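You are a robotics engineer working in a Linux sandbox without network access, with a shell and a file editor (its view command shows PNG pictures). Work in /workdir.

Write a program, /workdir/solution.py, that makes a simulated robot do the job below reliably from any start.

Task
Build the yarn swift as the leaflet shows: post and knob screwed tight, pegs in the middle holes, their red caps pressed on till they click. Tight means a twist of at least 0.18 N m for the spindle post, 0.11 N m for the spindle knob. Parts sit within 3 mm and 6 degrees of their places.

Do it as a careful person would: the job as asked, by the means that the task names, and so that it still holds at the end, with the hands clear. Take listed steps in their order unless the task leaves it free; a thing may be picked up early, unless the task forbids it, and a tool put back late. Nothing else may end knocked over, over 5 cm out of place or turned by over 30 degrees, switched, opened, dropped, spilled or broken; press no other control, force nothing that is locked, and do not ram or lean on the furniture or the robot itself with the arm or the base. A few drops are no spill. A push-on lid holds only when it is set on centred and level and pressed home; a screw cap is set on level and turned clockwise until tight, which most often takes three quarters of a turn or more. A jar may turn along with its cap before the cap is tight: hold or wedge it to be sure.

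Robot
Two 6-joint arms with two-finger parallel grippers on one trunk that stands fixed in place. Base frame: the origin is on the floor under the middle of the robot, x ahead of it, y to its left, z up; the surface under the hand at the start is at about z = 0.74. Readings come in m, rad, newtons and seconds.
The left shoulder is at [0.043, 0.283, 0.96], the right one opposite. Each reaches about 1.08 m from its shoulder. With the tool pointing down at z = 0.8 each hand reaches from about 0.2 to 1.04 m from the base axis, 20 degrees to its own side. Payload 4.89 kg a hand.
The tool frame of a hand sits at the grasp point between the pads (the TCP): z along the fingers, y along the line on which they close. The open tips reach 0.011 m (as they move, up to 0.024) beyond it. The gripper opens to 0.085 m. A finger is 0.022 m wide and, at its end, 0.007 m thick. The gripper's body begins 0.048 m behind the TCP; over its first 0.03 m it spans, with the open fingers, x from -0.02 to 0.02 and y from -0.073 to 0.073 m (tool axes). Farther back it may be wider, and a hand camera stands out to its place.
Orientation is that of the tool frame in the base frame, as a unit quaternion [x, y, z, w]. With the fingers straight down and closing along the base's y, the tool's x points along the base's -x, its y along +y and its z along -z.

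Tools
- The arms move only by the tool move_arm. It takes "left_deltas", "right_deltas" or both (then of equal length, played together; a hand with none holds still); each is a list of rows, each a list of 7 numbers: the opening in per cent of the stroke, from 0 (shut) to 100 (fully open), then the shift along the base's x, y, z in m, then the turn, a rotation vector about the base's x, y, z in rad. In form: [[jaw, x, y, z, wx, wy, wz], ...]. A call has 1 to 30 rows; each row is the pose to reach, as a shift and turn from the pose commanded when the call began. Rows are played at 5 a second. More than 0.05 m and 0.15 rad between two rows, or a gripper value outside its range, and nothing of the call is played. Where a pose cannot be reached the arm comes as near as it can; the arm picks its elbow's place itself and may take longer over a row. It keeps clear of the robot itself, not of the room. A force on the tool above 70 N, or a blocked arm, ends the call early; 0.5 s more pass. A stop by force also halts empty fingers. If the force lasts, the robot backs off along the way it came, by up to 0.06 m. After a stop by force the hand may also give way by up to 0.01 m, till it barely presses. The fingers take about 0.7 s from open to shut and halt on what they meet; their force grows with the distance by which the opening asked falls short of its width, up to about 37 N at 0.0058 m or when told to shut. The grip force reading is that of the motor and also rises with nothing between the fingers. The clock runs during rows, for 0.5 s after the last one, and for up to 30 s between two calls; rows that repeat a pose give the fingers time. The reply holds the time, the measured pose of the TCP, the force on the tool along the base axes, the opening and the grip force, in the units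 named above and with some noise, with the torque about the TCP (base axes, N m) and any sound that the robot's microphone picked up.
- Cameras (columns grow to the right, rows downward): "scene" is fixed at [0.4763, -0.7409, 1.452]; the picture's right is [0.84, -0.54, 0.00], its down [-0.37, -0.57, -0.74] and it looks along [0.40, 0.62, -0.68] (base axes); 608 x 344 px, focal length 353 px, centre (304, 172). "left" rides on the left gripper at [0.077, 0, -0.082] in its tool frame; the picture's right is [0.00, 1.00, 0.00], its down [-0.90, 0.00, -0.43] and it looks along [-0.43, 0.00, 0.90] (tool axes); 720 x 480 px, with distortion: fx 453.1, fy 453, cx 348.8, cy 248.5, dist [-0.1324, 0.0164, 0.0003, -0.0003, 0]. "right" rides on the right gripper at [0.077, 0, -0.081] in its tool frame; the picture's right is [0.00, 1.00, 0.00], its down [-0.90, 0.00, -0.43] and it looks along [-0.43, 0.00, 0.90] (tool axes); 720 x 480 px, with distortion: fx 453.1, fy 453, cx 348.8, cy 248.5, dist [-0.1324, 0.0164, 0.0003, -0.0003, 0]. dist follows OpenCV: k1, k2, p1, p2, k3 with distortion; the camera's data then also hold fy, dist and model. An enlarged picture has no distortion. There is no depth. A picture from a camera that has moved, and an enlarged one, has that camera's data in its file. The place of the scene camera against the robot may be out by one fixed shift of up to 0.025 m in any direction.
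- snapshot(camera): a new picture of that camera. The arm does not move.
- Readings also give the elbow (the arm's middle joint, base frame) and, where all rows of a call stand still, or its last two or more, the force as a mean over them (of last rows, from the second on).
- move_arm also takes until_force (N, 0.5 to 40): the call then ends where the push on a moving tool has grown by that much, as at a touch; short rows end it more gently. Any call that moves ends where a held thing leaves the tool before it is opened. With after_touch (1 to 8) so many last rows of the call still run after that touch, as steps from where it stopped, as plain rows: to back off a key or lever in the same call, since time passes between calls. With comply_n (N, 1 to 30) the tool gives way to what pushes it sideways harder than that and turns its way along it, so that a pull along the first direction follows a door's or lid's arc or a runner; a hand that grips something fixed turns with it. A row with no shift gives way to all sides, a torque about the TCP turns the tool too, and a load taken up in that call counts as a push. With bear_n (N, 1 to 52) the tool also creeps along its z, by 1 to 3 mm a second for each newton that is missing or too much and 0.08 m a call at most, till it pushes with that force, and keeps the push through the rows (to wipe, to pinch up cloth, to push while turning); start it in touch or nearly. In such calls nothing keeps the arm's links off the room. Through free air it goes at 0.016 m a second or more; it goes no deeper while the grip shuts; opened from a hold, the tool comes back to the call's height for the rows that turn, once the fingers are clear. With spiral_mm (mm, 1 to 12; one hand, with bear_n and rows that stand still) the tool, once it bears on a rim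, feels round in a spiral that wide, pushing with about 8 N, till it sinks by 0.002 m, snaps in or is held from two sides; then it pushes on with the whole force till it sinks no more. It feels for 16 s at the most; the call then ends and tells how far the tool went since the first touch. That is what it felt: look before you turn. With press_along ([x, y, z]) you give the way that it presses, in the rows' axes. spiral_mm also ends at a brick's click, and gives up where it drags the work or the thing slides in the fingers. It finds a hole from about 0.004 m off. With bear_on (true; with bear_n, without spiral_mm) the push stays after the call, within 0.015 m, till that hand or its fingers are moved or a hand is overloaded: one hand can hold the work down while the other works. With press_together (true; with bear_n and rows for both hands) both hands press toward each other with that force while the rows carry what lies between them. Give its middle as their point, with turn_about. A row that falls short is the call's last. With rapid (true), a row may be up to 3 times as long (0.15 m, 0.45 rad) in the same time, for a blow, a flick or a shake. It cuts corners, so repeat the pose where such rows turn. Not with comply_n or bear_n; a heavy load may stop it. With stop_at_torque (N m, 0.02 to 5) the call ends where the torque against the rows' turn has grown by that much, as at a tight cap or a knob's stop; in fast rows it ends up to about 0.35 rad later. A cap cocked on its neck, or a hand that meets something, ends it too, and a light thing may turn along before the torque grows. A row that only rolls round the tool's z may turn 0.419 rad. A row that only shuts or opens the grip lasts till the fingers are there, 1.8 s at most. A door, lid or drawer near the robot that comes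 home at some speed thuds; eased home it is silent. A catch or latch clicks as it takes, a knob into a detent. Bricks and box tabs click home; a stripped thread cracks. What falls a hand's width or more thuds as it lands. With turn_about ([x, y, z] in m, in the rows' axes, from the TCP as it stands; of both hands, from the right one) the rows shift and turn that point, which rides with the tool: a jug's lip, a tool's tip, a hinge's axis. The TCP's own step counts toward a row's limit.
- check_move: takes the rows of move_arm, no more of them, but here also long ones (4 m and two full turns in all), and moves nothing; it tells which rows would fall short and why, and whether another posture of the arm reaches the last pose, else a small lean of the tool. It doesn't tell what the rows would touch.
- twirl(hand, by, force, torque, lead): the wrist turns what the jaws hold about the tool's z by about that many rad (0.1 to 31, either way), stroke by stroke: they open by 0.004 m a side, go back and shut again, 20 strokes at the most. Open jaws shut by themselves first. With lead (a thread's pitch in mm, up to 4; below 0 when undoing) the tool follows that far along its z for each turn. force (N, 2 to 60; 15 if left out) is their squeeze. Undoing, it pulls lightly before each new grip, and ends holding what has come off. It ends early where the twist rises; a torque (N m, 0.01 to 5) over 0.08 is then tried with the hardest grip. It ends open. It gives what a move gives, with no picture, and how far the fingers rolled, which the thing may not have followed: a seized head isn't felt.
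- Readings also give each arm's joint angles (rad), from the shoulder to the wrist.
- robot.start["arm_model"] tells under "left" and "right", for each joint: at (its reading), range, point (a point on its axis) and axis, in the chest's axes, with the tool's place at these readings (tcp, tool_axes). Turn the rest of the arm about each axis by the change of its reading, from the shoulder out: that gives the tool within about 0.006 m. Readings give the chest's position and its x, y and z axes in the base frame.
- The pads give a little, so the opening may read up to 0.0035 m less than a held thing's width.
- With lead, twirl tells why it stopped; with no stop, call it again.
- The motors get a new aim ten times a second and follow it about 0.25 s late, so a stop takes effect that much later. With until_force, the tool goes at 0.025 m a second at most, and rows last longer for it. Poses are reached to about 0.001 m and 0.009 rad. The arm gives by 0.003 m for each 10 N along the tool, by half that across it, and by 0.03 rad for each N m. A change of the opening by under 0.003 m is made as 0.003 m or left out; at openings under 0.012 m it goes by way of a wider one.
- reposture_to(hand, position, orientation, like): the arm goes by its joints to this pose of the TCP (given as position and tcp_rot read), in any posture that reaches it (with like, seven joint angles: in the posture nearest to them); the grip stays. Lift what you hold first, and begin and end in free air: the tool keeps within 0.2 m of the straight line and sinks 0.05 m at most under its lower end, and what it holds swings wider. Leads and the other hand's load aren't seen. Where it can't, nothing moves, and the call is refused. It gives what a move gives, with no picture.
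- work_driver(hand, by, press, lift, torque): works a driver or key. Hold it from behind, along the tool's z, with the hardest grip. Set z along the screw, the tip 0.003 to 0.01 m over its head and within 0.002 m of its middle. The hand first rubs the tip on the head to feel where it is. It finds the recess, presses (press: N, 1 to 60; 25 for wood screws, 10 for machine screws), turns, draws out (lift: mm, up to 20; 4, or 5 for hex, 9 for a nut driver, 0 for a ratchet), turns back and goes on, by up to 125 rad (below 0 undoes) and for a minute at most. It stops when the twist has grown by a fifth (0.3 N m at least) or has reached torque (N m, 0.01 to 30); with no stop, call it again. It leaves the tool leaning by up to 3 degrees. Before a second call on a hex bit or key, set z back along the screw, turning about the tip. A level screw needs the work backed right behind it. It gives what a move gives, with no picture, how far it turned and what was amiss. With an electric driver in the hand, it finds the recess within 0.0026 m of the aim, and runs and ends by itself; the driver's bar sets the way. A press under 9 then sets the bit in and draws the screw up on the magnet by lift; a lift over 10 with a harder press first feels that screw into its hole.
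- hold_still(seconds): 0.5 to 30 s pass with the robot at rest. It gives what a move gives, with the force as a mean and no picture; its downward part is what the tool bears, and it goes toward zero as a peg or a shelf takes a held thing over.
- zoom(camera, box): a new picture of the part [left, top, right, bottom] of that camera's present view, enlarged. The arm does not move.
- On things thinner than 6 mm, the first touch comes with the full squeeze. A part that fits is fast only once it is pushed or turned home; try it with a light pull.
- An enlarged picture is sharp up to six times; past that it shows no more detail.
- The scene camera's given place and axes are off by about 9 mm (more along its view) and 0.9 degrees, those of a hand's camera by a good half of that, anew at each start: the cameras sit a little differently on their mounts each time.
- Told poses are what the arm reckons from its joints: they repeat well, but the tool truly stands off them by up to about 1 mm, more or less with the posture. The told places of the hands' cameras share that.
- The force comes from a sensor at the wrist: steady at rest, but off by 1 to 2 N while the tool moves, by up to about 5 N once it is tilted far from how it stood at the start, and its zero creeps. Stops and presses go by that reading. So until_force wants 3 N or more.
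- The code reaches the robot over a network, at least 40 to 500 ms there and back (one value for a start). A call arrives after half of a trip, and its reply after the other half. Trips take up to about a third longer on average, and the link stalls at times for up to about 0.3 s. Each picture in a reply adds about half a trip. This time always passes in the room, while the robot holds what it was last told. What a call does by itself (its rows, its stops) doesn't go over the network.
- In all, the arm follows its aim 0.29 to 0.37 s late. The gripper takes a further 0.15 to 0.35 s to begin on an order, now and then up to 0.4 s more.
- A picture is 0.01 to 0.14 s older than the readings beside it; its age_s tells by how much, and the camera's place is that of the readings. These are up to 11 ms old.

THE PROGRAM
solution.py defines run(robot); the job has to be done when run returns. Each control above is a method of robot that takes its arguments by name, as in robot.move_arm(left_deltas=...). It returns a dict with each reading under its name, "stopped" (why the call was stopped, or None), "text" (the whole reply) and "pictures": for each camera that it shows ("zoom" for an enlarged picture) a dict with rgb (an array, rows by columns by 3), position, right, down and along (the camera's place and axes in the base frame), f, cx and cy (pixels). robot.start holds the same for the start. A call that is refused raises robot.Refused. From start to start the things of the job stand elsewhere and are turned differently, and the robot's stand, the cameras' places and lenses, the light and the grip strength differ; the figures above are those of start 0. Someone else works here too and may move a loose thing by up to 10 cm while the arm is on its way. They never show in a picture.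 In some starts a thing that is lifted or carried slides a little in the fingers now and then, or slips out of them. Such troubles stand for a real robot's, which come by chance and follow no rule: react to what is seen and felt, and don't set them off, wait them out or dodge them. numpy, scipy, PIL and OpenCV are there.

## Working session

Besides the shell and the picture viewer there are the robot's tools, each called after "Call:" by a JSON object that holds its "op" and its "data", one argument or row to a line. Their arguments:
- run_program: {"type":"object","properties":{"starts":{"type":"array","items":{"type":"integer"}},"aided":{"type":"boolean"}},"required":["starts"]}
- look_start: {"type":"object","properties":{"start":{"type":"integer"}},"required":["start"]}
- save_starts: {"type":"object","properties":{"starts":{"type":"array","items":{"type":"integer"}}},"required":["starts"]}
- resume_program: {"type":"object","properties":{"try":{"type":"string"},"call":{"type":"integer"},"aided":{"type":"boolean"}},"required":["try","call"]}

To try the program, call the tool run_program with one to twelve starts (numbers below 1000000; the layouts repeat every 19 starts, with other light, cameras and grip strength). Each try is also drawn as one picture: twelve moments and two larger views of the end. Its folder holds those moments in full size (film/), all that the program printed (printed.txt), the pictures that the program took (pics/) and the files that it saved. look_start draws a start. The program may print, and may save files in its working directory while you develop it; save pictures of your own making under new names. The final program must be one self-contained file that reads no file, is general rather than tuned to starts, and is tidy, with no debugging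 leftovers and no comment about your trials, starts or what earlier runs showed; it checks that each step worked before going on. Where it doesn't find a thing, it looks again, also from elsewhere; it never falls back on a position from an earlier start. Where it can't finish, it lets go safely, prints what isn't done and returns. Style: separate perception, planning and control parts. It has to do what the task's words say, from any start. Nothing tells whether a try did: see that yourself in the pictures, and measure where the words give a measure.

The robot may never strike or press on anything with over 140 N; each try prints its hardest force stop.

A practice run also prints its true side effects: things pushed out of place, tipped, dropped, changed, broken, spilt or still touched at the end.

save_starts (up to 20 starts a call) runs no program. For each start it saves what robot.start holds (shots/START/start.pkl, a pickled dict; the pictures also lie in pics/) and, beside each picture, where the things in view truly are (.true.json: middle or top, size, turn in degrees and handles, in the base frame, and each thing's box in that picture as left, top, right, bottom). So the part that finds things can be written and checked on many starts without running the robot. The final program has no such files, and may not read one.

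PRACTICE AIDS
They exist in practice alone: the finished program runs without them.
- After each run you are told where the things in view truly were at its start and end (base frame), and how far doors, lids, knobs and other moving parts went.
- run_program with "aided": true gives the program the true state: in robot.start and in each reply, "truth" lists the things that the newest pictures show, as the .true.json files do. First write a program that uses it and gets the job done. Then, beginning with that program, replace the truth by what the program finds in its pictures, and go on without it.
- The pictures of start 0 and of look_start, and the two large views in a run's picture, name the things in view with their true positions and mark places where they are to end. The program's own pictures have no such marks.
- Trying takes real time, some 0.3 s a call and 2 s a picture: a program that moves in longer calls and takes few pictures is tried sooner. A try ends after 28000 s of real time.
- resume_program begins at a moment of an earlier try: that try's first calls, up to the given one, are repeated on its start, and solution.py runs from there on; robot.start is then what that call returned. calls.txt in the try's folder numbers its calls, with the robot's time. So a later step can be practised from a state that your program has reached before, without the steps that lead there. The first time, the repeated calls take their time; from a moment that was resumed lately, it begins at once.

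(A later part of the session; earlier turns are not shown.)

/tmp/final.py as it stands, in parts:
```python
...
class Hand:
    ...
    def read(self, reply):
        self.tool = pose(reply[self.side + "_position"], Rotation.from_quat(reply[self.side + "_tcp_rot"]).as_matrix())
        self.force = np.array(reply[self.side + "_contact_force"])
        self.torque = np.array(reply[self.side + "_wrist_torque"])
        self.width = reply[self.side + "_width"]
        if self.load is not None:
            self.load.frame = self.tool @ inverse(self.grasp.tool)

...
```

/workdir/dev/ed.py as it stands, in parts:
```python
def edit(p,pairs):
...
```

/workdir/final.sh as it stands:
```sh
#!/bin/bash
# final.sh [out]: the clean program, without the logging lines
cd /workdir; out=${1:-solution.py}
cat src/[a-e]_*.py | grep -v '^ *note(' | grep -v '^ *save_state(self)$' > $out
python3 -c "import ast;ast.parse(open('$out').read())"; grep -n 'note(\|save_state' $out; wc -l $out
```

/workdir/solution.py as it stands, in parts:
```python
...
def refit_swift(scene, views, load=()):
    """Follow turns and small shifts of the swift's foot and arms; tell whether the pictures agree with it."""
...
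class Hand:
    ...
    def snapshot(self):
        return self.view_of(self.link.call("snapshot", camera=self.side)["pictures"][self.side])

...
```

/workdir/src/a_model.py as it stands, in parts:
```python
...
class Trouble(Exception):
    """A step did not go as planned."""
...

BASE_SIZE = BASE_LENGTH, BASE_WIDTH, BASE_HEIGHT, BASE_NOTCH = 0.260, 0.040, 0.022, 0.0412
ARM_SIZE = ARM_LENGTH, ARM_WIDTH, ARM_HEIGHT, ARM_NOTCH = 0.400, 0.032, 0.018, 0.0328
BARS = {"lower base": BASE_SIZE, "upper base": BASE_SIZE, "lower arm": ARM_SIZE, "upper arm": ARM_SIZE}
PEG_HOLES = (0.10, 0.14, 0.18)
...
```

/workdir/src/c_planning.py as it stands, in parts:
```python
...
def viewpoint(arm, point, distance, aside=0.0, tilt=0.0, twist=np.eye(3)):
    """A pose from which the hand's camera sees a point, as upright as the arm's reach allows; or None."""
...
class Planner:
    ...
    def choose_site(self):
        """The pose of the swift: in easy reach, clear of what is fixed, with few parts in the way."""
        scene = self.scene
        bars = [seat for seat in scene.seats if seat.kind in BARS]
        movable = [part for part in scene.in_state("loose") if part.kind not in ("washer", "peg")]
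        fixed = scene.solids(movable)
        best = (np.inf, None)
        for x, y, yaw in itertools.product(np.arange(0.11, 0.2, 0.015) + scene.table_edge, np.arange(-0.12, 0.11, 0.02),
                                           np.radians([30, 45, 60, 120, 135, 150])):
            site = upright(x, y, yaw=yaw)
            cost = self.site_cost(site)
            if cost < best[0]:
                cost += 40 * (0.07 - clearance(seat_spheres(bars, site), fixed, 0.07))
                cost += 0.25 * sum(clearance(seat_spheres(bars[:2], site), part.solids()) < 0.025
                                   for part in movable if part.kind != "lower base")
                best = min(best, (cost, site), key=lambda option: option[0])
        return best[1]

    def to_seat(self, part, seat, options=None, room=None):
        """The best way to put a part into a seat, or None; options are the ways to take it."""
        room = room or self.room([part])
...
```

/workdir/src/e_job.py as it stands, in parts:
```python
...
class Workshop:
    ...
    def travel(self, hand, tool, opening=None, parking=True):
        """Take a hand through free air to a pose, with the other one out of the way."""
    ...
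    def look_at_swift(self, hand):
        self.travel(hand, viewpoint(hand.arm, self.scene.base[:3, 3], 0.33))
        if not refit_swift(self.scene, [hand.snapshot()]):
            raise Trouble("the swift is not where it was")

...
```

```bash
cd /workdir; cp -r src src_v10; cat > dev/chk.py <<'E'
import sys,glob,numpy as np
for d in sorted(glob.glob(f'/workdir/runs/{sys.argv[1]}_*')):
    L=[l.replace('[',' ').replace(']',' ').split() for l in open(d+'/log.txt')]; tw=[];cur=[];k=None;dips=[];sn=0;th=[];F=0;sp=[]
    for w in L:
        if len(w)<2: continue
        if w[1]=='PICK': k=w[2]
        if w[1]=='tighten': cur.append(float(w[3]))
        elif cur and w[1] not in('HEARD',): tw.append(f'{k}:{sorted(cur)[-2] if len(cur)>1 else 0:.2f}/{max(cur):.2f}'); cur=[]
        if w[1]=='START': dips.append(f'{float(w[5]):.1f}')
        if w[1]=='SPIRAL': sp.append(k)
        if w[1]=='HEARD':
            t=' '.join(w[3:]).split("'heard")[0]; sn+=t.count('snap'); th+=[f'{w[0]}:{t.strip()}']*('snap' not in t)
        if w[1]=='press': F=max([F]+[float(x) for x in w[3::2]])
    print(d.split('_')[-1],' '.join(tw),'| dips',' '.join(dips),'| snaps',sn,f'F{F:.0f}',th,'spiral',sp)
E
python3 dev/chk.py 055; cat /tmp/topple.txt | tail -22 | cut -c1-150; cat /tmp/plan.txt | cut -c1-170
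```

```text
start19 post:0.26/0.31 knob:0.16/0.17 | dips -0.3 -0.7 0.9 0.3 | snaps 4 F18 [] spiral ['lower', 'upper']
start20 post:0.26/0.30 knob:0.16/0.17 | dips 1.5 -0.8 0.0 -0.2 0.1 | snaps 4 F16 [] spiral ['upper', 'spacer', 'knob']
start21 post:0.24/0.38 knob:0.17/0.17 | dips 0.4 0.2 -0.4 0.4 | snaps 4 F17 [] spiral ['lower', 'upper']
start22 post:0.26/0.27 knob:0.16/0.18 | dips -0.0 0.4 -0.1 1.1 -0.0 | snaps 4 F18 [] spiral ['upper']
start23 post:0.04/0.05 post:0.28/0.33 knob:0.16/0.18 | dips 0.1 -0.0 -0.1 -0.8 | snaps 4 F17 [] spiral ['upper', 'spacer', 'lower']
start24 post:0.30/0.36 knob:0.17/0.18 | dips 0.2 0.3 -0.2 -0.3 | snaps 4 F16 [] spiral ['lower']
start25 post:0.26/0.30 knob:0.18/0.18 | dips -0.4 -0.3 -0.3 0.2 | snaps 4 F17 [] spiral ['upper']
start26 post:0.27/0.32 knob:0.16/0.17 | dips -0.4 -0.2 0.0 -0.3 | snaps 4 F18 [] spiral ['upper', 'spacer', 'lower']
start27 post:0.28/0.31 knob:0.16/0.18 | dips 0.0 3.0 0.1 -0.3 -0.2 | snaps 4 F15 [] spiral []
start28 post:0.28/0.28 knob:0.17/0.18 | dips -0.3 0.2 0.5 1.2 -0.3 | snaps 4 F15 [] spiral ['upper', 'upper']
start29 post:0.30/0.34 knob:0.18/0.19 | dips -0.1 1.5 -0.2 -0.1 -0.0 | snaps 4 F16 [] spiral ['upper']
start30 post:0.30/0.35 knob:0.17/0.17 | dips 0.0 0.2 -0.0 -0.1 | snaps 4 F16 [] spiral []
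lower base 0.0 3.1416 0 L 3 [ 0.86 -0.14] 6s upper base by 0.0>0.0 | lower base hand 0.6>0.6 | seat
lower base 0.0 3.1416 1 L 8 [ 0.83 -0.06] 7s upper base by 0.0>0.0 | cap by 0.0>0.0 | lower base hand 0.6>0.6 | seat
upper arm 0.0 1.5708 0 L 12 [ 0.75 -0.34] 2s upper arm hand 0.6>1.0 | seat
lower base 0.0 3.1416 2 L 17 [0.83 0.12] 4s upper base by 0.0>0.0 | lower base hand 0.6>0.6 | seat
upper arm 0.0 1.5708 1 L 4 [ 0.93 -0.53] 3s upper arm hand 0.6>1.0 | seat
upper arm 0.0 1.5708 2 L 10 [ 0.81 -0.44] 3s upper arm hand 0.6>1.0 | seat
post 1.5708 0.0 1 L 18 [0.72 0.12] 1s post by 0.6>1.0 | seat
post 1.5708 0.0 2 L 2 [0.75 0.13] 1s post by 0.7>0.9 | seat
post 1.5708 0.0 0 L 16 [ 0.71 -0.05] 3s TOW(upper base [-0.02 -0.04]) | post by 1.0>0.6 | seat
cap 1.5708 0.0 0 L 14 [ 0.71 -0.18] 5s TOW(knob [-0.03  0.03]) | cap by 1.0>0.6 | seat
cap 1.5708 0.0 2 L 8 [ 0.84 -0.06] 5s cap by 0.0>0.0 | cap by 0.7>0.9 | seat
cap 1.5708 0.0 1 L 6 [ 0.64 -0.14] 11s TOW(knob [0.02 0.04]) | cap by 0.3>0.3 | TOW(knob [-0.02 -0.04]) | cap by 0.8>0.8 | seat
peg 1.5708 0.0 1 L 6 [ 0.92 -0.3 ] 3s peg by 0.0>0.0 | peg by 0.8>0.8 | seat
peg 1.5708 0.0 2 L 8 [ 0.88 -0.08] 4s peg by 0.0>0.0 | peg by 0.6>1.0 | seat
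peg 1.5708 0.0 0 L 14 [ 0.82 -0.24] 9s cap by 0.0>0.0 | peg by 0.8>0.8 | peg by 0.8>0.8 | seat
knob 1.5708 0.0 1 L 18 [0.83 0.03] 8s spin | knob by 0.0>0.0 | knob by 0.6>1.0 | seat
knob 1.5708 0.0 2 L 2 [0.89 0.08] 3s spin | knob by 0.6>1.0 | seat
knob 1.5708 0.0 0 L 16 [0.84 0.01] 13s spin | knob by 0.0>0.0 | cap by 0.0>0.0 | knob by 0.8>0.8 | seat
0 bad of 18
1 [ 0.73 -0.1 ] 60 99s/19 upper base 1.2, cap 2.0, cap 2.3, P0.0/0.0, P0.0/0.0
0 [ 0.73 -0.08] 60 128s/48 upper base 1.3, cap 0.5, knob 2.1, P0.0/0.0, P0.0/0.0
2 [ 0.73 -0.08] 60 246s/97 upper base 1.2, P0.0/0.0, P0.0/0.0
3 [ 0.72 -0.04] 45 236s/114 upper base 1.2, P0.0/0.0, P0.0/0.0
5 [ 0.73 -0.1 ] 60 130s/48 upper base 1.2, P0.0/0.0, P0.0/0.0
4 [ 0.73 -0.12] 60 151s/52 upper base 1.8, cap 0.5, P0.0/0.0, P0.0/0.0
6 [ 0.73 -0.12] 60 104s/23 upper base 1.0, knob 0.7, cap 2.1, P0.0/0.0, P0.0/0.0
7 [ 0.73 -0.08] 60 114s/27 upper base 1.3, cap 0.5, cap 1.9, P0.0/0.0, P0.0/0.0
8 [ 0.73 -0.1 ] 60 110s/32 upper base 1.2, cap 0.5, knob 1.0, P0.0/0.0, P0.0/0.0
9 [ 0.73 -0.04] 60 109s/24 upper base 1.3, cap 0.6, cap 0.5, cap 0.7, lower arm lean0.1 2.1, P0.0/0.0, P0.0/0.0
10 [ 0.73 -0.1 ] 60 135s/36 upper base 1.0, cap 1.0, P0.0/0.0, P0.0/0.0
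12 [0.72 0.  ] 45 136s/39 upper base 1.2, cap 0.5, knob 0.6, P0.0/0.0, P0.0/0.0
13 [ 0.73 -0.1 ] 60 135s/40 upper base 1.1, cap 0.5, cap 2.3, P0.0/0.0, P0.0/0.0
11 [ 0.73 -0.1 ] 60 454s/30 upper base 1.3, DRAG lower arm lean0.2 4.9, (lower arm 3.1), (lower arm 3.0), (lower arm 3.0), (lower arm 3.0), (lower arm 3.0), (lower arm 3.
14 [ 0.73 -0.1 ] 60 103s/29 upper base 1.2, cap 0.5, knob 1.1, cap 1.9, P0.0/0.0, P0.0/0.0
15 [ 0.73 -0.12] 60 89s/19 upper base 1.3, cap 0.2, knob 0.4, cap 1.8, P0.0/0.0, P0.0/0.0
16 [ 0.73 -0.1 ] 60 97s/30 upper base 1.3, cap 0.3, knob 1.8, P0.0/0.0, P0.0/0.0
17 [ 0.78 -0.04] 60 87s/21 upper base 1.1, cap 1.2, upper arm lean0.2 3.1, cap 2.3, P0.0/0.0, P0.0/0.3
18 [ 0.73 -0.08] 60 81s/24 upper base 1.2, cap 0.4, cap 0.6, knob 2.0, P0.0/0.0, P0.0/0.0
```

View /workdir/runs/055_start27/film.png

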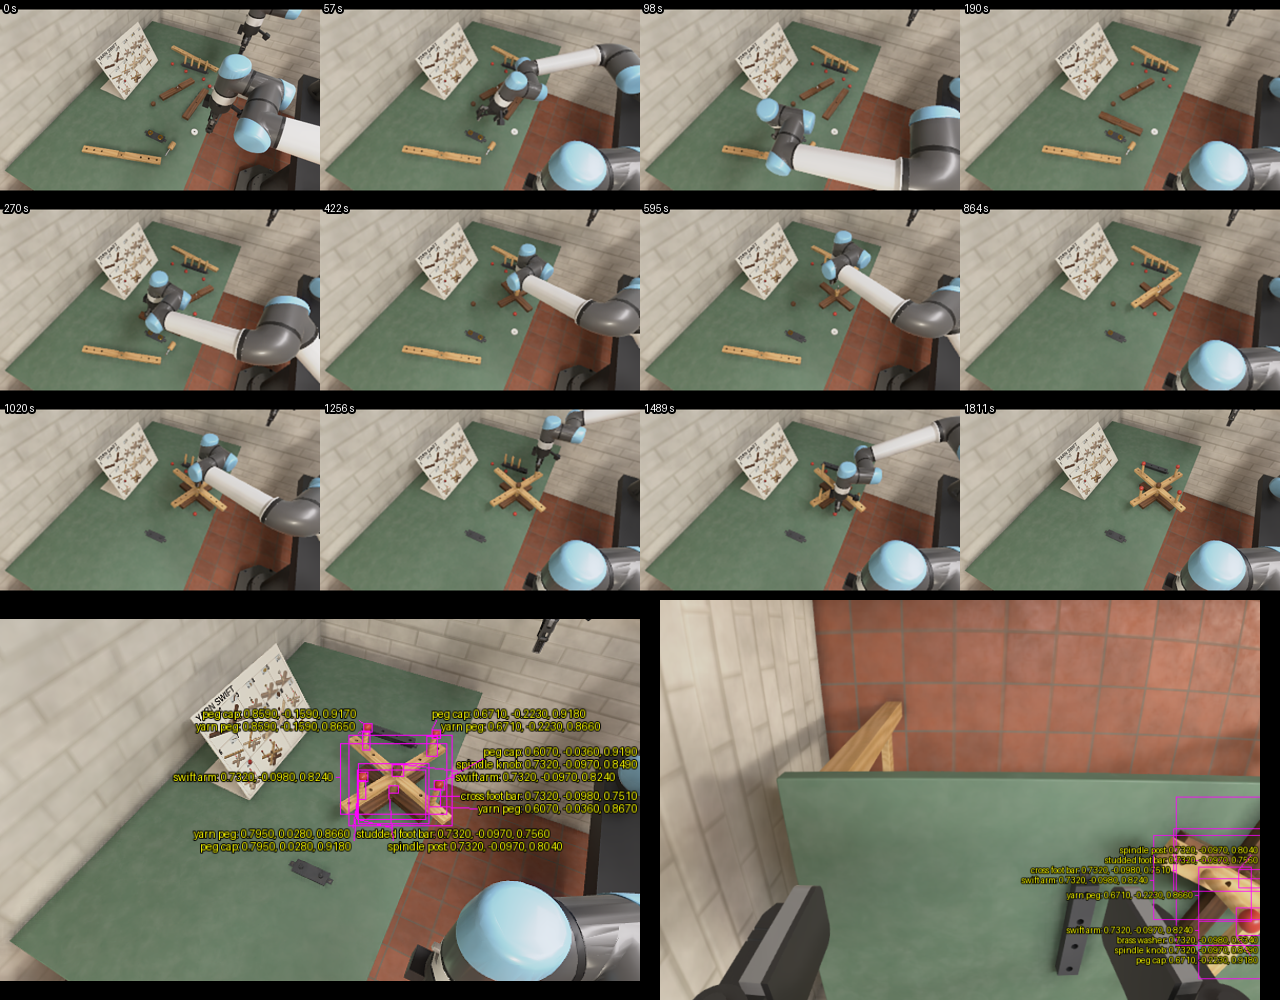

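```bash
cd /workdir; for s in 21 26 27 29; do echo == $s; grep -B7 "TROUBLE" runs/055_start$s/log.txt | grep -v "check\|firm\|slid?" | cut -c1-140; done
```

```text
== 21
130  lowered [ 0.6  -0.42  0.69] [ 1.4 -2.3 -0.8] [0.09 0.03 0.24]
132 STATE 276
132 PICK post seat left 0.0 0.339 [0.69 0.24 0.74] [-0.07  0.65  1.68  0.    0.   -0.07]
135 inspect post [-2.76 -0.16  0.  ] 0.836 359
137  down None [ 0.16 -0.12  0.36]
138  closed 27.2 [0.4 0.  0.2]
139   STOPPED stopped in row 6 (left hand): the held thing left the tool; the commanded pose is now the measured one
139 TROUBLE the post left the left hand
== 26
71 STATE 175
71 PICK cap by right 0.0 0.461 [ 0.63 -0.16  0.74] [ 0.22  0.65  1.76  0.    0.   -0.05]
73 inspect cap [ 0.59 -0.07  0.  ] 1.0 85
75  down None [ 0.36  0.12 -0.21]
76  closed 22.8 [0.4 0.  0.3]
78 in hand cap [-0.09 -0.52  0.   -0.   -0.    0.  ] 1.0 43
79   STOPPED stopped in row 12 (right hand): the held thing left the tool; the commanded pose is now the measured one
79 TROUBLE the cap left the right hand
--
174  lowered [ 0.61 -0.48 -0.75] [-0.2 -1.5  0.1] [ 0.17  0.08 -0.1 ]
176 STATE 410
176 PICK post seat left 0.0 0.428 [0.69 0.33 0.74] [0.07 0.62 1.74 0.   0.   0.07]
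179 inspect post [0.5  0.11 0.  ] 0.853 360
181  down None [ 0.3   0.17 -0.24]
182  closed 27.2 [-1.1 -0.3 -0.6]
183   STOPPED stopped in row 5 (left hand): the held thing left the tool; the commanded pose is now the measured one
183 TROUBLE the post left the left hand
--
402 in hand knob [-0.46 -0.49  0.    0.    0.    0.  ] 1.0 51
404 in hand knob [ 1.75  0.22 -0.   -0.    0.   -0.  ] 0.5 52
404    SLID
405 swift False [-0.28 -0.74  0.  ] 0.001 0.608 293
405 swift True [0.17 0.29 0.  ] -0.001 0.697 419
406 seat knob [0.45 0.41 0.  ] 0.956 45
406 TROUBLE the knob has to be gripped anew
--
691 STATE 1541
691 PICK cap by right 1.2 1.888 [ 1.04 -0.2   0.74] [ 0.05  1.31  0.67  0.59  0.12 -0.17]
693 inspect cap [0.22 0.75 0.  ] 0.989 94
695  down None [-0.13 -0.    0.05]
696  closed 23.1 [1.5 0.8 0.1]
698 in hand cap [ 0.15 -0.23  0.    0.    0.   -0.13] 1.0 45
700 in hand cap [ 0.12  0.27 -0.   -0.    0.   -0.22] 1.0 45
702 TROUBLE the cap left the right hand
== 27
233 STATE 613
233 PICK spacer seat left 0.0 0.635 [0.65 0.14 0.74] [-0.24  0.68  1.69  0.    0.    0.03]
235 inspect spacer [ 0.31 -0.32  0.  ] 1.0 103
237  down None [-0.02 -0.28  0.06]
238  closed 35.6 [-0.3  0.1  0.1]
240 in hand spacer [-0.16 -0.63  0.    0.    0.   -0.  ] 1.0 67
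241   STOPPED stopped in row 6 (left hand): the held thing left the tool; the commanded pose is now the measured one
241 TROUBLE the spacer left the left hand
--
278 PICK lower arm seat left 0.756 1.639 [0.93 0.43 0.74] [ 0.17  1.18  0.74  0.15  0.02 -0.14]
281 inspect lower arm [1.58 1.08 0.  ] 0.725 374
281   or [0. 0. 1.] 0.738 374
283  down None [0.66 0.01 0.08]
284  closed 32.1 [-1.   0.7  0.1]
287 in hand lower arm [-0.29 -0.01 -0.    0.   -3.27  1.25] 0.959 220
288   STOPPED stopped in row 5 (left hand): the held thing left the tool; the commanded pose is now the measured one
288 TROUBLE the lower arm left the left hand
== 29
52 site [ 0.73 -0.1 ] 1.047
52 STATE 98
52 PICK upper base by right 0.0 0.98 [ 0.79 -0.02  0.74] [ 0.34  1.04  0.98  0.    0.   -1.37]
57 inspect upper base [-0.75  0.43  0.  ] 0.866 186
59  down None [ 0.1  -0.33 -0.46]
60  closed 40.2 [ 0.1 -0.3  0.2]
61   STOPPED stopped in row 6 (right hand): the held thing left the tool; the commanded pose is now the measured one
61 TROUBLE the upper base left the right hand
--
159  lowered [0.8  0.11 0.41] [-1.9 -1.3 -1. ] [ 0.05 -0.41  0.12]
161 STATE 342
161 PICK post seat left 0.0 0.38 [0.69 0.27 0.74] [-0.03  0.64  1.7   0.    0.   -0.03]
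164 inspect post [-0.76  0.05  0.  ] 0.844 372
166  down None [ 1.06 -0.15  0.26]
167  closed 27.3 [-0.1  0.6  0.4]
168   STOPPED stopped in row 6 (left hand): the held thing left the tool; the commanded pose is now the measured one
168 TROUBLE the post left the left hand
--
188 STATE 390
188 PICK post seat left 0.0 0.449 [0.69 0.27 0.74] [-0.03  0.64  1.7   0.    0.    0.49]
192 inspect post [0.58 0.48 0.  ] 0.883 375
194  down None [0.26 0.26 0.56]
195  closed 27.7 [-0.1  0.6  0.1]
198 in hand post [-0.2   1.14  0.    0.   -1.04 -0.13] 0.934 227
199   STOPPED stopped in row 15 (left hand): the held thing left the tool; the commanded pose is now the measured one
199 TROUBLE the post left the left hand
```

```bash
cd /workdir; python3 - <<'E'
import glob,collections,numpy as np
R=collections.defaultdict(list)
for f in sorted(glob.glob('runs/04[7-9]_*/log.txt')+glob.glob('runs/05[45]_*/log.txt')):
    k=None
    for l in open(f):
        w=l.split()
        if len(w)>2 and w[1]=='PICK':
            two=w[2] in('lower','upper'); k=[w[2]+(' '+w[3] if two else ''),w[4 if two else 3],w[5 if two else 4],None,'',f.split('/')[1]]; R[k[0],k[1]].append(k)
        if len(w)>2 and w[1]=='closed': k[3]=float(w[2]); c=int(w[0])
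        if len(w)>2 and w[1]=='INJECT': k[4]='inj'
        if len(w)>2 and w[1]=='TROUBLE' and 'left the' in l and not k[4]: k[4]=f'SLIP+{int(w[0])-c}'
for key,v in sorted(R.items()):
    print(key,len(v),[(x[3],x[4],x[5][:3]+x[5][9:]) for x in v if x[4].startswith('SLIP')])
print(sorted((x[3],x[4][:1]) for x in R['post','seat'] if x[3]))
E
```

```text
('cap', 'by') 82 [(22.7, 'SLIP+3', '04714'), (23.2, 'SLIP+1', '0547'), (22.8, 'SLIP+3', '05526'), (23.1, 'SLIP+6', '05526')]
('cap', 'seat') 342 []
('knob', 'by') 27 []
('knob', 'seat') 65 []
('lower arm', 'by') 13 []
('lower arm', 'seat') 92 [(32.1, 'SLIP+4', '05527')]
('lower base', 'seat') 73 [(40.0, 'SLIP+4', '0477'), (40.0, 'SLIP+1', '04814'), (40.2, 'SLIP+4', '0482')]
('peg', 'by') 14 []
('peg', 'seat') 214 []
('post', 'by') 60 []
('post', 'seat') 70 [(27.3, 'SLIP+1', '0487'), (27.2, 'SLIP+1', '05521'), (27.2, 'SLIP+1', '05526'), (27.3, 'SLIP+1', '05529'), (27.7, 'SLIP+4', '05529')]
('spacer', 'seat') 63 [(35.6, 'SLIP+1', '0491'), (35.6, 'SLIP+3', '05527')]
('upper arm', 'by') 4 []
('upper arm', 'seat') 53 []
('upper base', 'by') 74 [(40.2, 'SLIP+1', '05529')]
('upper base', 'seat') 65 [(40.0, 'SLIP+4', '0487'), (40.0, 'SLIP+4', '0547')]
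('washer', 'seat') 114 [(28.1, 'SLIP+1', '04718')]
[(5.2, ''), (5.5, ''), (5.5, ''), (5.5, ''), (5.5, ''), (5.6, ''), (5.6, ''), (27.1, ''), (27.1, ''), (27.1, ''), (27.1, ''), (27.1, ''), (27.2, ''), (27.2, ''), (27.2, ''), (27.2, ''), (27.2, ''), (27.2, ''), (27.2, ''), (27.2, ''), (27.2, 'S'), (27.2, 'S'), (27.3, ''), (27.3, ''), (27.3, ''), (27.3, ''), (27.3, ''), (27.3, ''), (27.3, ''), (27.3, ''), (27.3, ''), (27.3, ''), (27.3, ''), (27.3, ''), (27.3, ''), (27.3, ''), (27.3, ''), (27.3, 'S'), (27.3, 'S'), (27.3, 'i'), (27.4, ''), (27.4, ''), (27.4, ''), (27.4, ''), (27.4, ''), (27.5, ''), (27.5, ''), (27.5, ''), (27.5, ''), (27.6, ''), (27.6, ''), (27.6, ''), (27.6, ''), (27.6, ''), (27.6, ''), (27.6, ''), (27.6, ''), (27.7, ''), (27.7, ''), (27.7, 'S'), (27.9, ''), (28.0, ''), (28.0, ''), (28.1, ''), (28.1, ''), (28.1, ''), (28.1, ''), (28.1, ''), (28.1, ''), (28.1, '')]
```

```bash
cd /workdir; cat > dev/lint.py <<'E'
import ast,sys,re,builtins
src=open(sys.argv[1]).read(); t=ast.parse(src)
for f in ast.walk(t):
    if isinstance(f,(ast.FunctionDef,)):
        st={};ld=set()
        for n in ast.walk(f):
            if isinstance(n,ast.Name): (ld.add(n.id) if isinstance(n.ctx,ast.Load) else st.setdefault(n.id,n.lineno))
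            if isinstance(n,ast.AugAssign) and isinstance(n.target,ast.Name): ld.add(n.target.id)
        for a in f.args.args:
            if a.arg not in ld and a.arg!='self': print('unused arg',f.name,a.arg)
        for k,l in st.items():
            if k not in ld and k!='_': print('unused',f.name,k,l)
words=re.findall(r'\w+',src); import collections; C=collections.Counter(words)
for n in ast.walk(t):
    if isinstance(n,(ast.FunctionDef,ast.ClassDef)) and C[n.name]<2 and n.name not in('run','__init__'): print('never used',n.name)
for n in t.body:
    if isinstance(n,ast.Assign):
        for x in ast.walk(n):
            if isinstance(x,ast.Name) and isinstance(x.ctx,ast.Store) and C[x.id]<2: print('const unused',x.id)
stored={n.id for n in ast.walk(t) if isinstance(n,ast.Name) and isinstance(n.ctx,ast.Store)}|{n.name for n in ast.walk(t) if isinstance(n,(ast.FunctionDef,ast.ClassDef,ast.ExceptHandler))}|{n.arg for n in ast.walk(t) if isinstance(n,ast.arg)}|{a.name for n in ast.walk(t) if isinstance(n,(ast.Import,ast.ImportFrom)) for a in n.names}|{'np'}|set(dir(builtins))
print('undefined',{n.id for n in ast.walk(t) if isinstance(n,ast.Name) and isinstance(n.ctx,ast.Load)}-stored)
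attrs=collections.Counter(n.attr for n in ast.walk(t) if isinstance(n,ast.Attribute) and isinstance(n.ctx,ast.Load))
print('attrs never read',{n.attr for n in ast.walk(t) if isinstance(n,ast.Attribute) and isinstance(n.ctx,ast.Store)}-set(attrs))
L=sorted(((f.end_lineno-f.lineno+1,f.name) for f in ast.walk(t) if isinstance(f,ast.FunctionDef)),reverse=True); print(L[:8])
E
./final.sh /tmp/final.py; python3 dev/lint.py /tmp/final.py; grep -n "#" /tmp/final.py | grep -v "# ===\|# ---" | cut -c1-170
```

```text
2868 /tmp/final.py
const unused BASE_NOTCH
const unused ARM_NOTCH
undefined set()
attrs never read set()
[(40, 'fit_shape'), (35, 'calibrate'), (27, 'visible_edges'), (25, 'carry_out'), (25, 'build'), (24, 'route'), (22, 'ways_to_take_over'), (21, 'tow')]
18:# Model
157:    lines: list = field(default_factory=list)       # straight edges: pairs of points
158:    rims: list = field(default_factory=list)        # level circles: x, z, radius
159:    profiles: list = field(default_factory=list)    # turned surfaces: radius and z, from below
211:TWISTS = {"post": 0.18, "knob": 0.11}       # in N m: what counts as tight
240:    origin: np.ndarray = None       # where a hand last took it from
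257:    place: np.ndarray       # in the frame of the base, or of the arms for what turns with them
258:    entry: float            # how far above that place the part first meets the swift
261:    fast: bool = False      # its part is in and, where that is asked, screwed tight or clicked home
312:        self.site = None                    # where the swift is to stand
313:        self.base = self.rotor = None       # the frames of its foot and of its arms
389:HAND_BODY = [box((-0.018, -0.035, -0.10), (0.018, 0.035, -0.048)),      # palm
391:             box((0.063, -0.016, -0.116), (0.099, 0.016, -0.082)),      # camera
392:             box((0.035, -0.008, -0.126), (0.070, 0.008, -0.104)),      # its bracket
393:             box((-0.057, -0.019, -0.121), (-0.030, 0.019, -0.082))]    # plug housing
430:# Perception
528:# Fitting a shape's edges to pictures
613:    support: float      # share of the visible edges that the pictures confirm
698:# Searching the table
882:# The length and width of the patch by which a small part shows from above; no width stands for a disc.
885:# The patches to look for at each height: of what lies on the table, of what lies on a bar, of a standing peg.
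905:# Keeping the scene up to date
1133:# Calibrating a hand's camera
1174:# Planning
1376:# Grasps
1381:    tool: np.ndarray        # the tool's pose in the frame of the held part
1383:    opening: float          # of the jaws while they come down
1385:    tip: np.ndarray = field(default_factory=pose)       # how the part tips as leaning fingers shut on it
1386:    drop: float = 0.0       # from how high over its goal the part may be let go
1393:# Width between the pads, height of the grip's middle, and lowest height of the finger tips.
1552:# Picking and placing
1665:    drag: list = None       # the part's poses on its way, where it is not lifted
1666:    partner: "Move" = None      # what the other hand does: press at the same time, or take the part over
1688:# Choosing the next move
1709:    failed: list = field(default_factory=list)      # the tool's poses in grasps that have led to trouble
1710:    spared: list = field(default_factory=list)      # solids in which nothing may be put down
2117:# Control
2157:    # Readings
2201:    # Pictures
2229:    # Moves
2318:    # The grip
2348:    # Screwing
2432:# The job
2435:# Rounds of places to look at the table from: x, distance to the arm's own side, z, and the tool's tilt.
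2439:# Looks at the washers: the tool's lean, tilt and roll, its distance, and how far it stands aside.
2442:# The heights over its place to which a part is lowered, and below which it has found its way in.
2445:# How far outward of its hole's middle a peg is aimed, attempt by attempt: on the inner side its foot jams.
2554:    # Taking and leaving parts
2662:    # Putting parts into the swift
2783:    # The course of the job
```

```bash
cd /workdir; cat > /tmp/e4.py <<'E'
exec(open('/workdir/dev/ed.py').read())
edit('src/a_model.py',[
('''BASE_SIZE = BASE_LENGTH, BASE_WIDTH, BASE_HEIGHT, BASE_NOTCH = 0.260, 0.040, 0.022, 0.0412
ARM_SIZE = ARM_LENGTH, ARM_WIDTH, ARM_HEIGHT, ARM_NOTCH = 0.400, 0.032, 0.018, 0.0328
''','''# A bar's size is its length, its width, its height and the width of its notch.
BASE_SIZE = BASE_LENGTH, BASE_WIDTH, BASE_HEIGHT, _ = 0.260, 0.040, 0.022, 0.0412
ARM_SIZE = ARM_LENGTH, ARM_WIDTH, ARM_HEIGHT, _ = 0.400, 0.032, 0.018, 0.0328
'''),
])
edit('src/c_planning.py',[
('''                best = min(best, (cost, site), key=lambda option: option[0])
        return best[1]
''','''                best = min(best, (cost, site), key=lambda option: option[0])
        if best[1] is None:
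            raise Trouble("there is no room for the swift")
        return best[1]
'''),
])
edit('src/e_job.py',[
('''        self.travel(hand, viewpoint(hand.arm, self.scene.base[:3, 3], 0.33))
        if not refit_swift(self.scene, [hand.snapshot()]):
''','''        tool = viewpoint(hand.arm, self.scene.base[:3, 3], 0.33)
        if tool is not None:
            self.travel(hand, tool)
        if not refit_swift(self.scene, [hand.snapshot()]):
'''),
])
E
python3 /tmp/e4.py; ./final.sh; python3 dev/lint.py solution.py; cp solution.py final_v1.py; tail -32 solution.py
```

```text
2873 solution.py
undefined set()
attrs never read set()
[(40, 'fit_shape'), (35, 'calibrate'), (27, 'visible_edges'), (25, 'carry_out'), (25, 'build'), (24, 'route'), (22, 'ways_to_take_over'), (21, 'tow')]
                    return
                else:
                    unsure = True
            except Trouble as trouble:
                troubles, dead_ends = troubles + 1, dead_ends + (not tried)
                if troubles > MOST_TROUBLES or dead_ends > MOST_DEAD_ENDS:
                    raise
                print("Looking again:", trouble)
                unsure = not isinstance(trouble, Surprise)
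                self.planner.failed += tried * unsure
        raise Trouble("the job does not get on")

    def stand_clear(self):
        self.empty_hands()
        for hand in self.hands.values():
            self.park(hand)


def run(robot):
    builder = Builder(robot)
    try:
        builder.first_look()
        builder.choose_site()
        builder.build()
        print("The swift is built.")
    except Trouble as trouble:
        missing = [seat.kind for seat in builder.scene.seats if not seat.fast]
        print(f"Stopped, as {trouble}. Not in place: {', '.join(missing)}.")
    try:
        builder.stand_clear()
    except Trouble as trouble:
        print(f"The hands could not be parked, as {trouble}.")
```

Call:
{"op": "run_program", "data": {
  "starts": [31,32,33,34,35,36,37,38,39,40,41,42]
}}

```text
start 31: the program ran to its end; ended at 1433 s after 689 calls; force stops 0; side effects: none; picture: runs/056_start31/film.png
truly, at the start (base frame, m): 
truly, at the end (base frame, m): studded foot bar middle [0.722, -0.001, 0.756], turned 49.0 degrees; cross foot bar middle [0.722, -0.001, 0.751], turned 140.0 degrees; swift arm middle [0.722, -0.001, 0.824], turned -132.0 degrees; swift arm middle [0.722, -0.001, 0.824], turned -42.0 degrees; brass washer middle [0.722, -0.001, 0.834], turned -117.0 degrees; yarn peg middle [0.629, -0.106, 0.866], turned -72.0 degrees; yarn peg middle [0.827, -0.094, 0.866], turned -72.0 degrees; yarn peg middle [0.618, 0.093, 0.866], turned -57.0 degrees; yarn peg middle [0.815, 0.103, 0.866], turned -57.0 degrees; spindle post middle [0.722, -0.001, 0.804], turned 159.0 degrees; spindle knob middle [0.722, -0.001, 0.849], turned 45.0 degrees; peg cap middle [0.815, 0.103, 0.918], turned 5.0 degrees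; peg cap middle [0.827, -0.094, 0.918], turned -68.0 degrees; peg cap middle [0.618, 0.093, 0.918], turned 120.0 degrees; peg cap middle [0.629, -0.106, 0.918], turned -117.0 degrees
The swift is built.

start 32: the program ran to its end; ended at 1550 s after 704 calls; force stops 0; side effects: none; picture: runs/056_start32/film.png
truly, at the start (base frame, m): 
truly, at the end (base frame, m): studded foot bar middle [0.731, -0.095, 0.756], turned -122.0 degrees; cross foot bar middle [0.731, -0.095, 0.751], turned -32.0 degrees; swift arm middle [0.732, -0.095, 0.824], turned 56.0 degrees; swift arm middle [0.732, -0.095, 0.824], turned -33.0 degrees; brass washer middle [0.732, -0.096, 0.834], turned -125.0 degrees; yarn peg middle [0.654, -0.212, 0.866], turned -78.0 degrees; yarn peg middle [0.615, -0.019, 0.867], turned -63.0 degrees; yarn peg middle [0.849, -0.172, 0.865], turned -78.0 degrees; yarn peg middle [0.809, 0.022, 0.866], turned -63.0 degrees; spindle post middle [0.731, -0.095, 0.804], turned 141.0 degrees; spindle knob middle [0.731, -0.095, 0.849], turned 113.0 degrees; peg cap middle [0.654, -0.212, 0.918], turned 59.0 degrees; peg cap middle [0.809, 0.022, 0.918], turned 20.0 degrees; peg cap middle [0.849, -0.172, 0.917], turned -149.0 degrees; peg cap middle [0.615, -0.019, 0.919], turned 116.0 degrees
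Looking again: the lower base is not where it was
The swift is built.

start 33: the program ran to its end; ended at 945 s after 352 calls; force stops 0; side effects: none; picture: runs/056_start33/film.png
truly, at the start (base frame, m): 
truly, at the end (base frame, m): 
Looking again: the post left the left hand
Looking again: a post is missing
Looking again: a post is missing
Looking again: a post is missing
Stopped, as a post is missing. Not in place: post, washer, spacer, lower arm, upper arm, washer, knob, peg, peg, peg, peg, cap, cap, cap, cap.

start 34: the program ran to its end; ended at 1655 s after 824 calls; force stops 0; side effects: none; picture: runs/056_start34/film.png
truly, at the start (base frame, m): 
truly, at the end (base frame, m): studded foot bar middle [0.731, -0.127, 0.756], turned 57.0 degrees; cross foot bar middle [0.73, -0.127, 0.751], turned -33.0 degrees; swift arm middle [0.731, -0.127, 0.824], turned 58.0 degrees; swift arm middle [0.731, -0.127, 0.824], turned 149.0 degrees; brass washer middle [0.731, -0.128, 0.834], turned -129.0 degrees; yarn peg middle [0.657, -0.246, 0.866], turned -77.0 degrees; yarn peg middle [0.805, -0.008, 0.866], turned -62.0 degrees; yarn peg middle [0.852, -0.199, 0.866], turned -75.0 degrees; yarn peg middle [0.61, -0.056, 0.866], turned -61.0 degrees; spindle post middle [0.731, -0.127, 0.804], turned -12.0 degrees; spindle knob middle [0.731, -0.127, 0.849], turned -156.0 degrees; peg cap middle [0.61, -0.056, 0.918], turned 67.0 degrees; peg cap middle [0.657, -0.246, 0.918], turned 160.0 degrees; peg cap middle [0.852, -0.199, 0.918], turned 145.0 degrees; peg cap middle [0.805, -0.008, 0.918], turned -98.0 degrees
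Looking again: the knob has to be gripped anew
Looking again: the knob has to be gripped anew
The swift is built.

start 35: the program ran to its end; ended at 1371 s after 690 calls; force stops 0; side effects: none; picture: runs/056_start35/film.png
truly, at the start (base frame, m): 
truly, at the end (base frame, m): studded foot bar middle [0.731, -0.097, 0.756], turned 60.0 degrees; cross foot bar middle [0.731, -0.097, 0.751], turned -29.0 degrees; swift arm middle [0.731, -0.098, 0.824], turned 60.0 degrees; swift arm middle [0.732, -0.098, 0.824], turned -29.0 degrees; brass washer middle [0.732, -0.097, 0.834], turned -120.0 degrees; yarn peg middle [0.663, -0.219, 0.866], turned -65.0 degrees; yarn peg middle [0.61, -0.029, 0.867], turned -44.0 degrees; yarn peg middle [0.854, -0.166, 0.866], turned -75.0 degrees; yarn peg middle [0.801, 0.024, 0.866], turned -75.0 degrees; spindle post middle [0.731, -0.097, 0.804], turned 154.0 degrees; spindle knob middle [0.731, -0.097, 0.849], turned 157.0 degrees; peg cap middle [0.663, -0.219, 0.918], turned 11.0 degrees; peg cap middle [0.61, -0.029, 0.919], turned -7.0 degrees; peg cap middle [0.854, -0.167, 0.917], turned -60.0 degrees; peg cap middle [0.801, 0.024, 0.918], turned 58.0 degrees
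The swift is built.

start 36: the program ran to its end; ended at 1338 s after 700 calls; force stops 0; side effects: none; picture: runs/056_start36/film.png
truly, at the start (base frame, m): 
truly, at the end (base frame, m): studded foot bar middle [0.781, -0.04, 0.756], turned 63.0 degrees; cross foot bar middle [0.78, -0.04, 0.751], turned 153.0 degrees; swift arm middle [0.781, -0.04, 0.824], turned 62.0 degrees; swift arm middle [0.781, -0.04, 0.824], turned -28.0 degrees; brass washer middle [0.781, -0.04, 0.834], turned -118.0 degrees; yarn peg middle [0.716, -0.165, 0.866], turned -73.0 degrees; yarn peg middle [0.658, 0.025, 0.867], turned -58.0 degrees; yarn peg middle [0.904, -0.107, 0.865], turned -74.0 degrees; yarn peg middle [0.845, 0.084, 0.866], turned -59.0 degrees; spindle post middle [0.781, -0.04, 0.804], turned 158.0 degrees; spindle knob middle [0.781, -0.04, 0.849], turned -139.0 degrees; peg cap middle [0.845, 0.084, 0.918], turned 63.0 degrees; peg cap middle [0.905, -0.107, 0.917], turned -117.0 degrees; peg cap middle [0.658, 0.025, 0.919], turned 49.0 degrees; peg cap middle [0.716, -0.165, 0.918], turned -138.0 degrees
The swift is built.

start 37: the program ran to its end; ended at 1333 s after 683 calls; force stops 0; side effects: none; picture: runs/056_start37/film.png
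truly, at the start (base frame, m): 
truly, at the end (base frame, m): studded foot bar middle [0.729, -0.079, 0.756], turned 73.0 degrees; cross foot bar middle [0.729, -0.079, 0.751], turned 163.0 degrees; nylon ring middle [0.729, -0.079, 0.81], turned -20.0 degrees; swift arm middle [0.729, -0.079, 0.824], turned -108.0 degrees; swift arm middle [0.729, -0.079, 0.824], turned -19.0 degrees; brass washer middle [0.729, -0.079, 0.834], turned -126.0 degrees; yarn peg middle [0.685, -0.212, 0.866], turned -78.0 degrees; yarn peg middle [0.596, -0.033, 0.866], turned -65.0 degrees; yarn peg middle [0.861, -0.125, 0.866], turned -80.0 degrees; yarn peg middle [0.773, 0.054, 0.866], turned -63.0 degrees; spindle post middle [0.729, -0.079, 0.804], turned -99.0 degrees; spindle knob middle [0.729, -0.079, 0.849], turned 96.0 degrees; peg cap middle [0.773, 0.054, 0.918], turned 60.0 degrees; peg cap middle [0.685, -0.212, 0.918], turned -105.0 degrees; peg cap middle [0.596, -0.033, 0.918], turned -104.0 degrees; peg cap middle [0.861, -0.125, 0.918], turned -74.0 degrees
The swift is built.

start 38: the program ran to its end; ended at 1505 s after 727 calls; force stops 0; side effects: none; picture: runs/056_start38/film.png
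truly, at the start (base frame, m): 
truly, at the end (base frame, m): studded foot bar middle [0.733, -0.079, 0.756], turned -133.0 degrees; cross foot bar middle [0.733, -0.079, 0.751], turned 137.0 degrees; swift arm middle [0.734, -0.079, 0.824], turned -134.0 degrees; swift arm middle [0.734, -0.079, 0.824], turned -45.0 degrees; brass washer middle [0.734, -0.079, 0.834], turned -123.0 degrees; yarn peg middle [0.636, -0.179, 0.866], turned -74.0 degrees; yarn peg middle [0.634, 0.02, 0.867], turned -60.0 degrees; yarn peg middle [0.833, -0.178, 0.866], turned -90.0 degrees; yarn peg middle [0.832, 0.021, 0.866], turned -74.0 degrees; spindle post middle [0.733, -0.079, 0.804], turned 141.0 degrees; spindle knob middle [0.733, -0.079, 0.849], turned 78.0 degrees; peg cap middle [0.634, 0.019, 0.919], turned -127.0 degrees; peg cap middle [0.636, -0.179, 0.918], turned -103.0 degrees; peg cap middle [0.833, -0.178, 0.917], turned -126.0 degrees; peg cap middle [0.832, 0.021, 0.918], turned 63.0 degrees
The swift is built.

start 39: the program ran to its end; ended at 1572 s after 726 calls; force stops 0; side effects: none; picture: runs/056_start39/film.png
truly, at the start (base frame, m): 
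truly, at the end (base frame, m): studded foot bar middle [0.732, -0.099, 0.756], turned -119.0 degrees; cross foot bar middle [0.731, -0.099, 0.751], turned 151.0 degrees; swift arm middle [0.731, -0.099, 0.824], turned 60.0 degrees; swift arm middle [0.731, -0.099, 0.824], turned -30.0 degrees; brass washer middle [0.732, -0.099, 0.834], turned -121.0 degrees; yarn peg middle [0.662, -0.22, 0.866], turned -90.0 degrees; yarn peg middle [0.61, -0.028, 0.865], turned -60.0 degrees; yarn peg middle [0.853, -0.169, 0.867], turned -75.0 degrees; yarn peg middle [0.801, 0.023, 0.866], turned -75.0 degrees; spindle post middle [0.732, -0.099, 0.804], turned 19.0 degrees; spindle knob middle [0.732, -0.099, 0.849], turned -3.0 degrees; peg cap middle [0.662, -0.22, 0.918], turned -95.0 degrees; peg cap middle [0.801, 0.023, 0.918], turned -65.0 degrees; peg cap middle [0.852, -0.169, 0.919], turned -114.0 degrees; peg cap middle [0.61, -0.028, 0.917], turned -104.0 degrees
Looking again: the cap could not be gripped
The swift is built.

start 40: the program ran to its end; ended at 1436 s after 660 calls; force stops 0; side effects: none; picture: runs/056_start40/film.png
truly, at the start (base frame, m): 
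truly, at the end (base frame, m): studded foot bar middle [0.732, -0.08, 0.756], turned 62.0 degrees; cross foot bar middle [0.732, -0.08, 0.751], turned 152.0 degrees; swift arm middle [0.732, -0.081, 0.824], turned 62.0 degrees; swift arm middle [0.732, -0.081, 0.824], turned -29.0 degrees; brass washer middle [0.732, -0.08, 0.834], turned -119.0 degrees; yarn peg middle [0.666, -0.204, 0.866], turned -88.0 degrees; yarn peg middle [0.609, -0.014, 0.865], turned -59.0 degrees; yarn peg middle [0.855, -0.147, 0.867], turned -73.0 degrees; yarn peg middle [0.799, 0.043, 0.866], turned -73.0 degrees; spindle post middle [0.732, -0.08, 0.804], turned 155.0 degrees; spindle knob middle [0.732, -0.08, 0.849], turned 14.0 degrees; peg cap middle [0.608, -0.013, 0.917], turned -112.0 degrees; peg cap middle [0.666, -0.204, 0.918], turned 130.0 degrees; peg cap middle [0.855, -0.147, 0.919], turned -21.0 degrees; peg cap middle [0.799, 0.043, 0.918], turned 151.0 degrees
The swift is built.

start 41: the program ran to its end; ended at 2131 s after 944 calls; force stops 0; side effects: none; picture: runs/056_start41/film.png
truly, at the start (base frame, m): 
truly, at the end (base frame, m): studded foot bar middle [0.722, -0.044, 0.756], turned 53.0 degrees; cross foot bar middle [0.722, -0.044, 0.751], turned 144.0 degrees; swift arm middle [0.722, -0.044, 0.824], turned -127.0 degrees; swift arm middle [0.722, -0.044, 0.824], turned -38.0 degrees; brass washer middle [0.721, -0.044, 0.834], turned -111.0 degrees; yarn peg middle [0.637, -0.156, 0.866], turned -86.0 degrees; yarn peg middle [0.612, 0.042, 0.866], turned 121.0 degrees; yarn peg middle [0.832, -0.131, 0.866], turned -85.0 degrees; yarn peg middle [0.807, 0.067, 0.866], turned -164.0 degrees; spindle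 post middle [0.722, -0.044, 0.804], turned 28.0 degrees; spindle knob middle [0.722, -0.044, 0.849], turned 88.0 degrees; peg cap middle [0.637, -0.156, 0.918], turned 89.0 degrees; peg cap middle [0.612, 0.042, 0.918], turned 98.0 degrees; peg cap middle [0.807, 0.067, 0.918], turned 51.0 degrees; peg cap middle [0.832, -0.131, 0.918], turned 8.0 degrees
Looking again: the lower base left the right hand
Looking again: the upper arm is not seen in its seat
Looking again: the cap is not seen in its seat
Looking again: the cap lies another way
Looking again: the cap could not be gripped
Looking again: the cap lies another way
Looking again: the cap lies another way
Looking again: the cap lies another way
Looking again: the cap lies another way
The swift is built.

start 42: the program ran to its end; ended at 1427 s after 683 calls; force stops 0; side effects: none; picture: runs/056_start42/film.png
truly, at the start (base frame, m): 
truly, at the end (base frame, m): studded foot bar middle [0.734, -0.122, 0.756], turned -118.0 degrees; cross foot bar middle [0.734, -0.122, 0.751], turned 152.0 degrees; swift arm middle [0.734, -0.122, 0.824], turned -119.0 degrees; swift arm middle [0.734, -0.122, 0.824], turned -29.0 degrees; brass washer middle [0.734, -0.122, 0.834], turned -116.0 degrees; yarn peg middle [0.667, -0.245, 0.866], turned -74.0 degrees; yarn peg middle [0.612, -0.054, 0.867], turned -59.0 degrees; yarn peg middle [0.857, -0.191, 0.866], turned -89.0 degrees; yarn peg middle [0.801, 0.001, 0.866], turned -74.0 degrees; spindle post middle [0.734, -0.122, 0.804], turned 6.0 degrees; spindle knob middle [0.734, -0.122, 0.849], turned -135.0 degrees; peg cap middle [0.857, -0.191, 0.917], turned -113.0 degrees; peg cap middle [0.612, -0.055, 0.919], turned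 -3.0 degrees; peg cap middle [0.667, -0.245, 0.918], turned -89.0 degrees; peg cap middle [0.801, 0.001, 0.918], turned 123.0 degrees
The swift is built.
```

```bash
cd /workdir; cmp solution.py final_v1.py && echo same; grep -n "stopped\|left the" runs/056_start33/calls.txt | head; sed -n '130,175p' runs/056_start33/calls.txt | cut -c1-150
```

```text
same
130 280.7 s zoom
131 280.8 s zoom
132 282.2 s move_arm
133 285.4 s move_arm
134 287.7 s move_arm
135 289.6 s move_arm
136 289.8 s zoom
137 289.9 s zoom
138 294.9 s move_arm
139 297.1 s move_arm
140 302.1 s move_arm
141 304.2 s move_arm
142 304.3 s snapshot
143 306.7 s move_arm
144 306.8 s snapshot
145 310.4 s move_arm
146 310.6 s snapshot
147 313.0 s move_arm
148 313.1 s snapshot
149 316.9 s move_arm
150 319.0 s move_arm
151 320.8 s move_arm
152 320.9 s snapshot
153 323.2 s move_arm
154 323.4 s snapshot
155 327.0 s move_arm
156 327.1 s snapshot
157 329.5 s move_arm
158 329.6 s snapshot
159 357.3 s move_arm
160 359.9 s move_arm
161 360.0 s snapshot
162 363.8 s move_arm
163 363.9 s snapshot
164 366.5 s move_arm
165 366.7 s snapshot
166 369.7 s move_arm
167 369.8 s snapshot
168 373.4 s move_arm
169 373.5 s snapshot
170 378.4 s move_arm
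171 380.9 s move_arm
172 381.0 s snapshot
173 384.9 s move_arm
174 385.0 s snapshot
175 387.6 s move_arm
```

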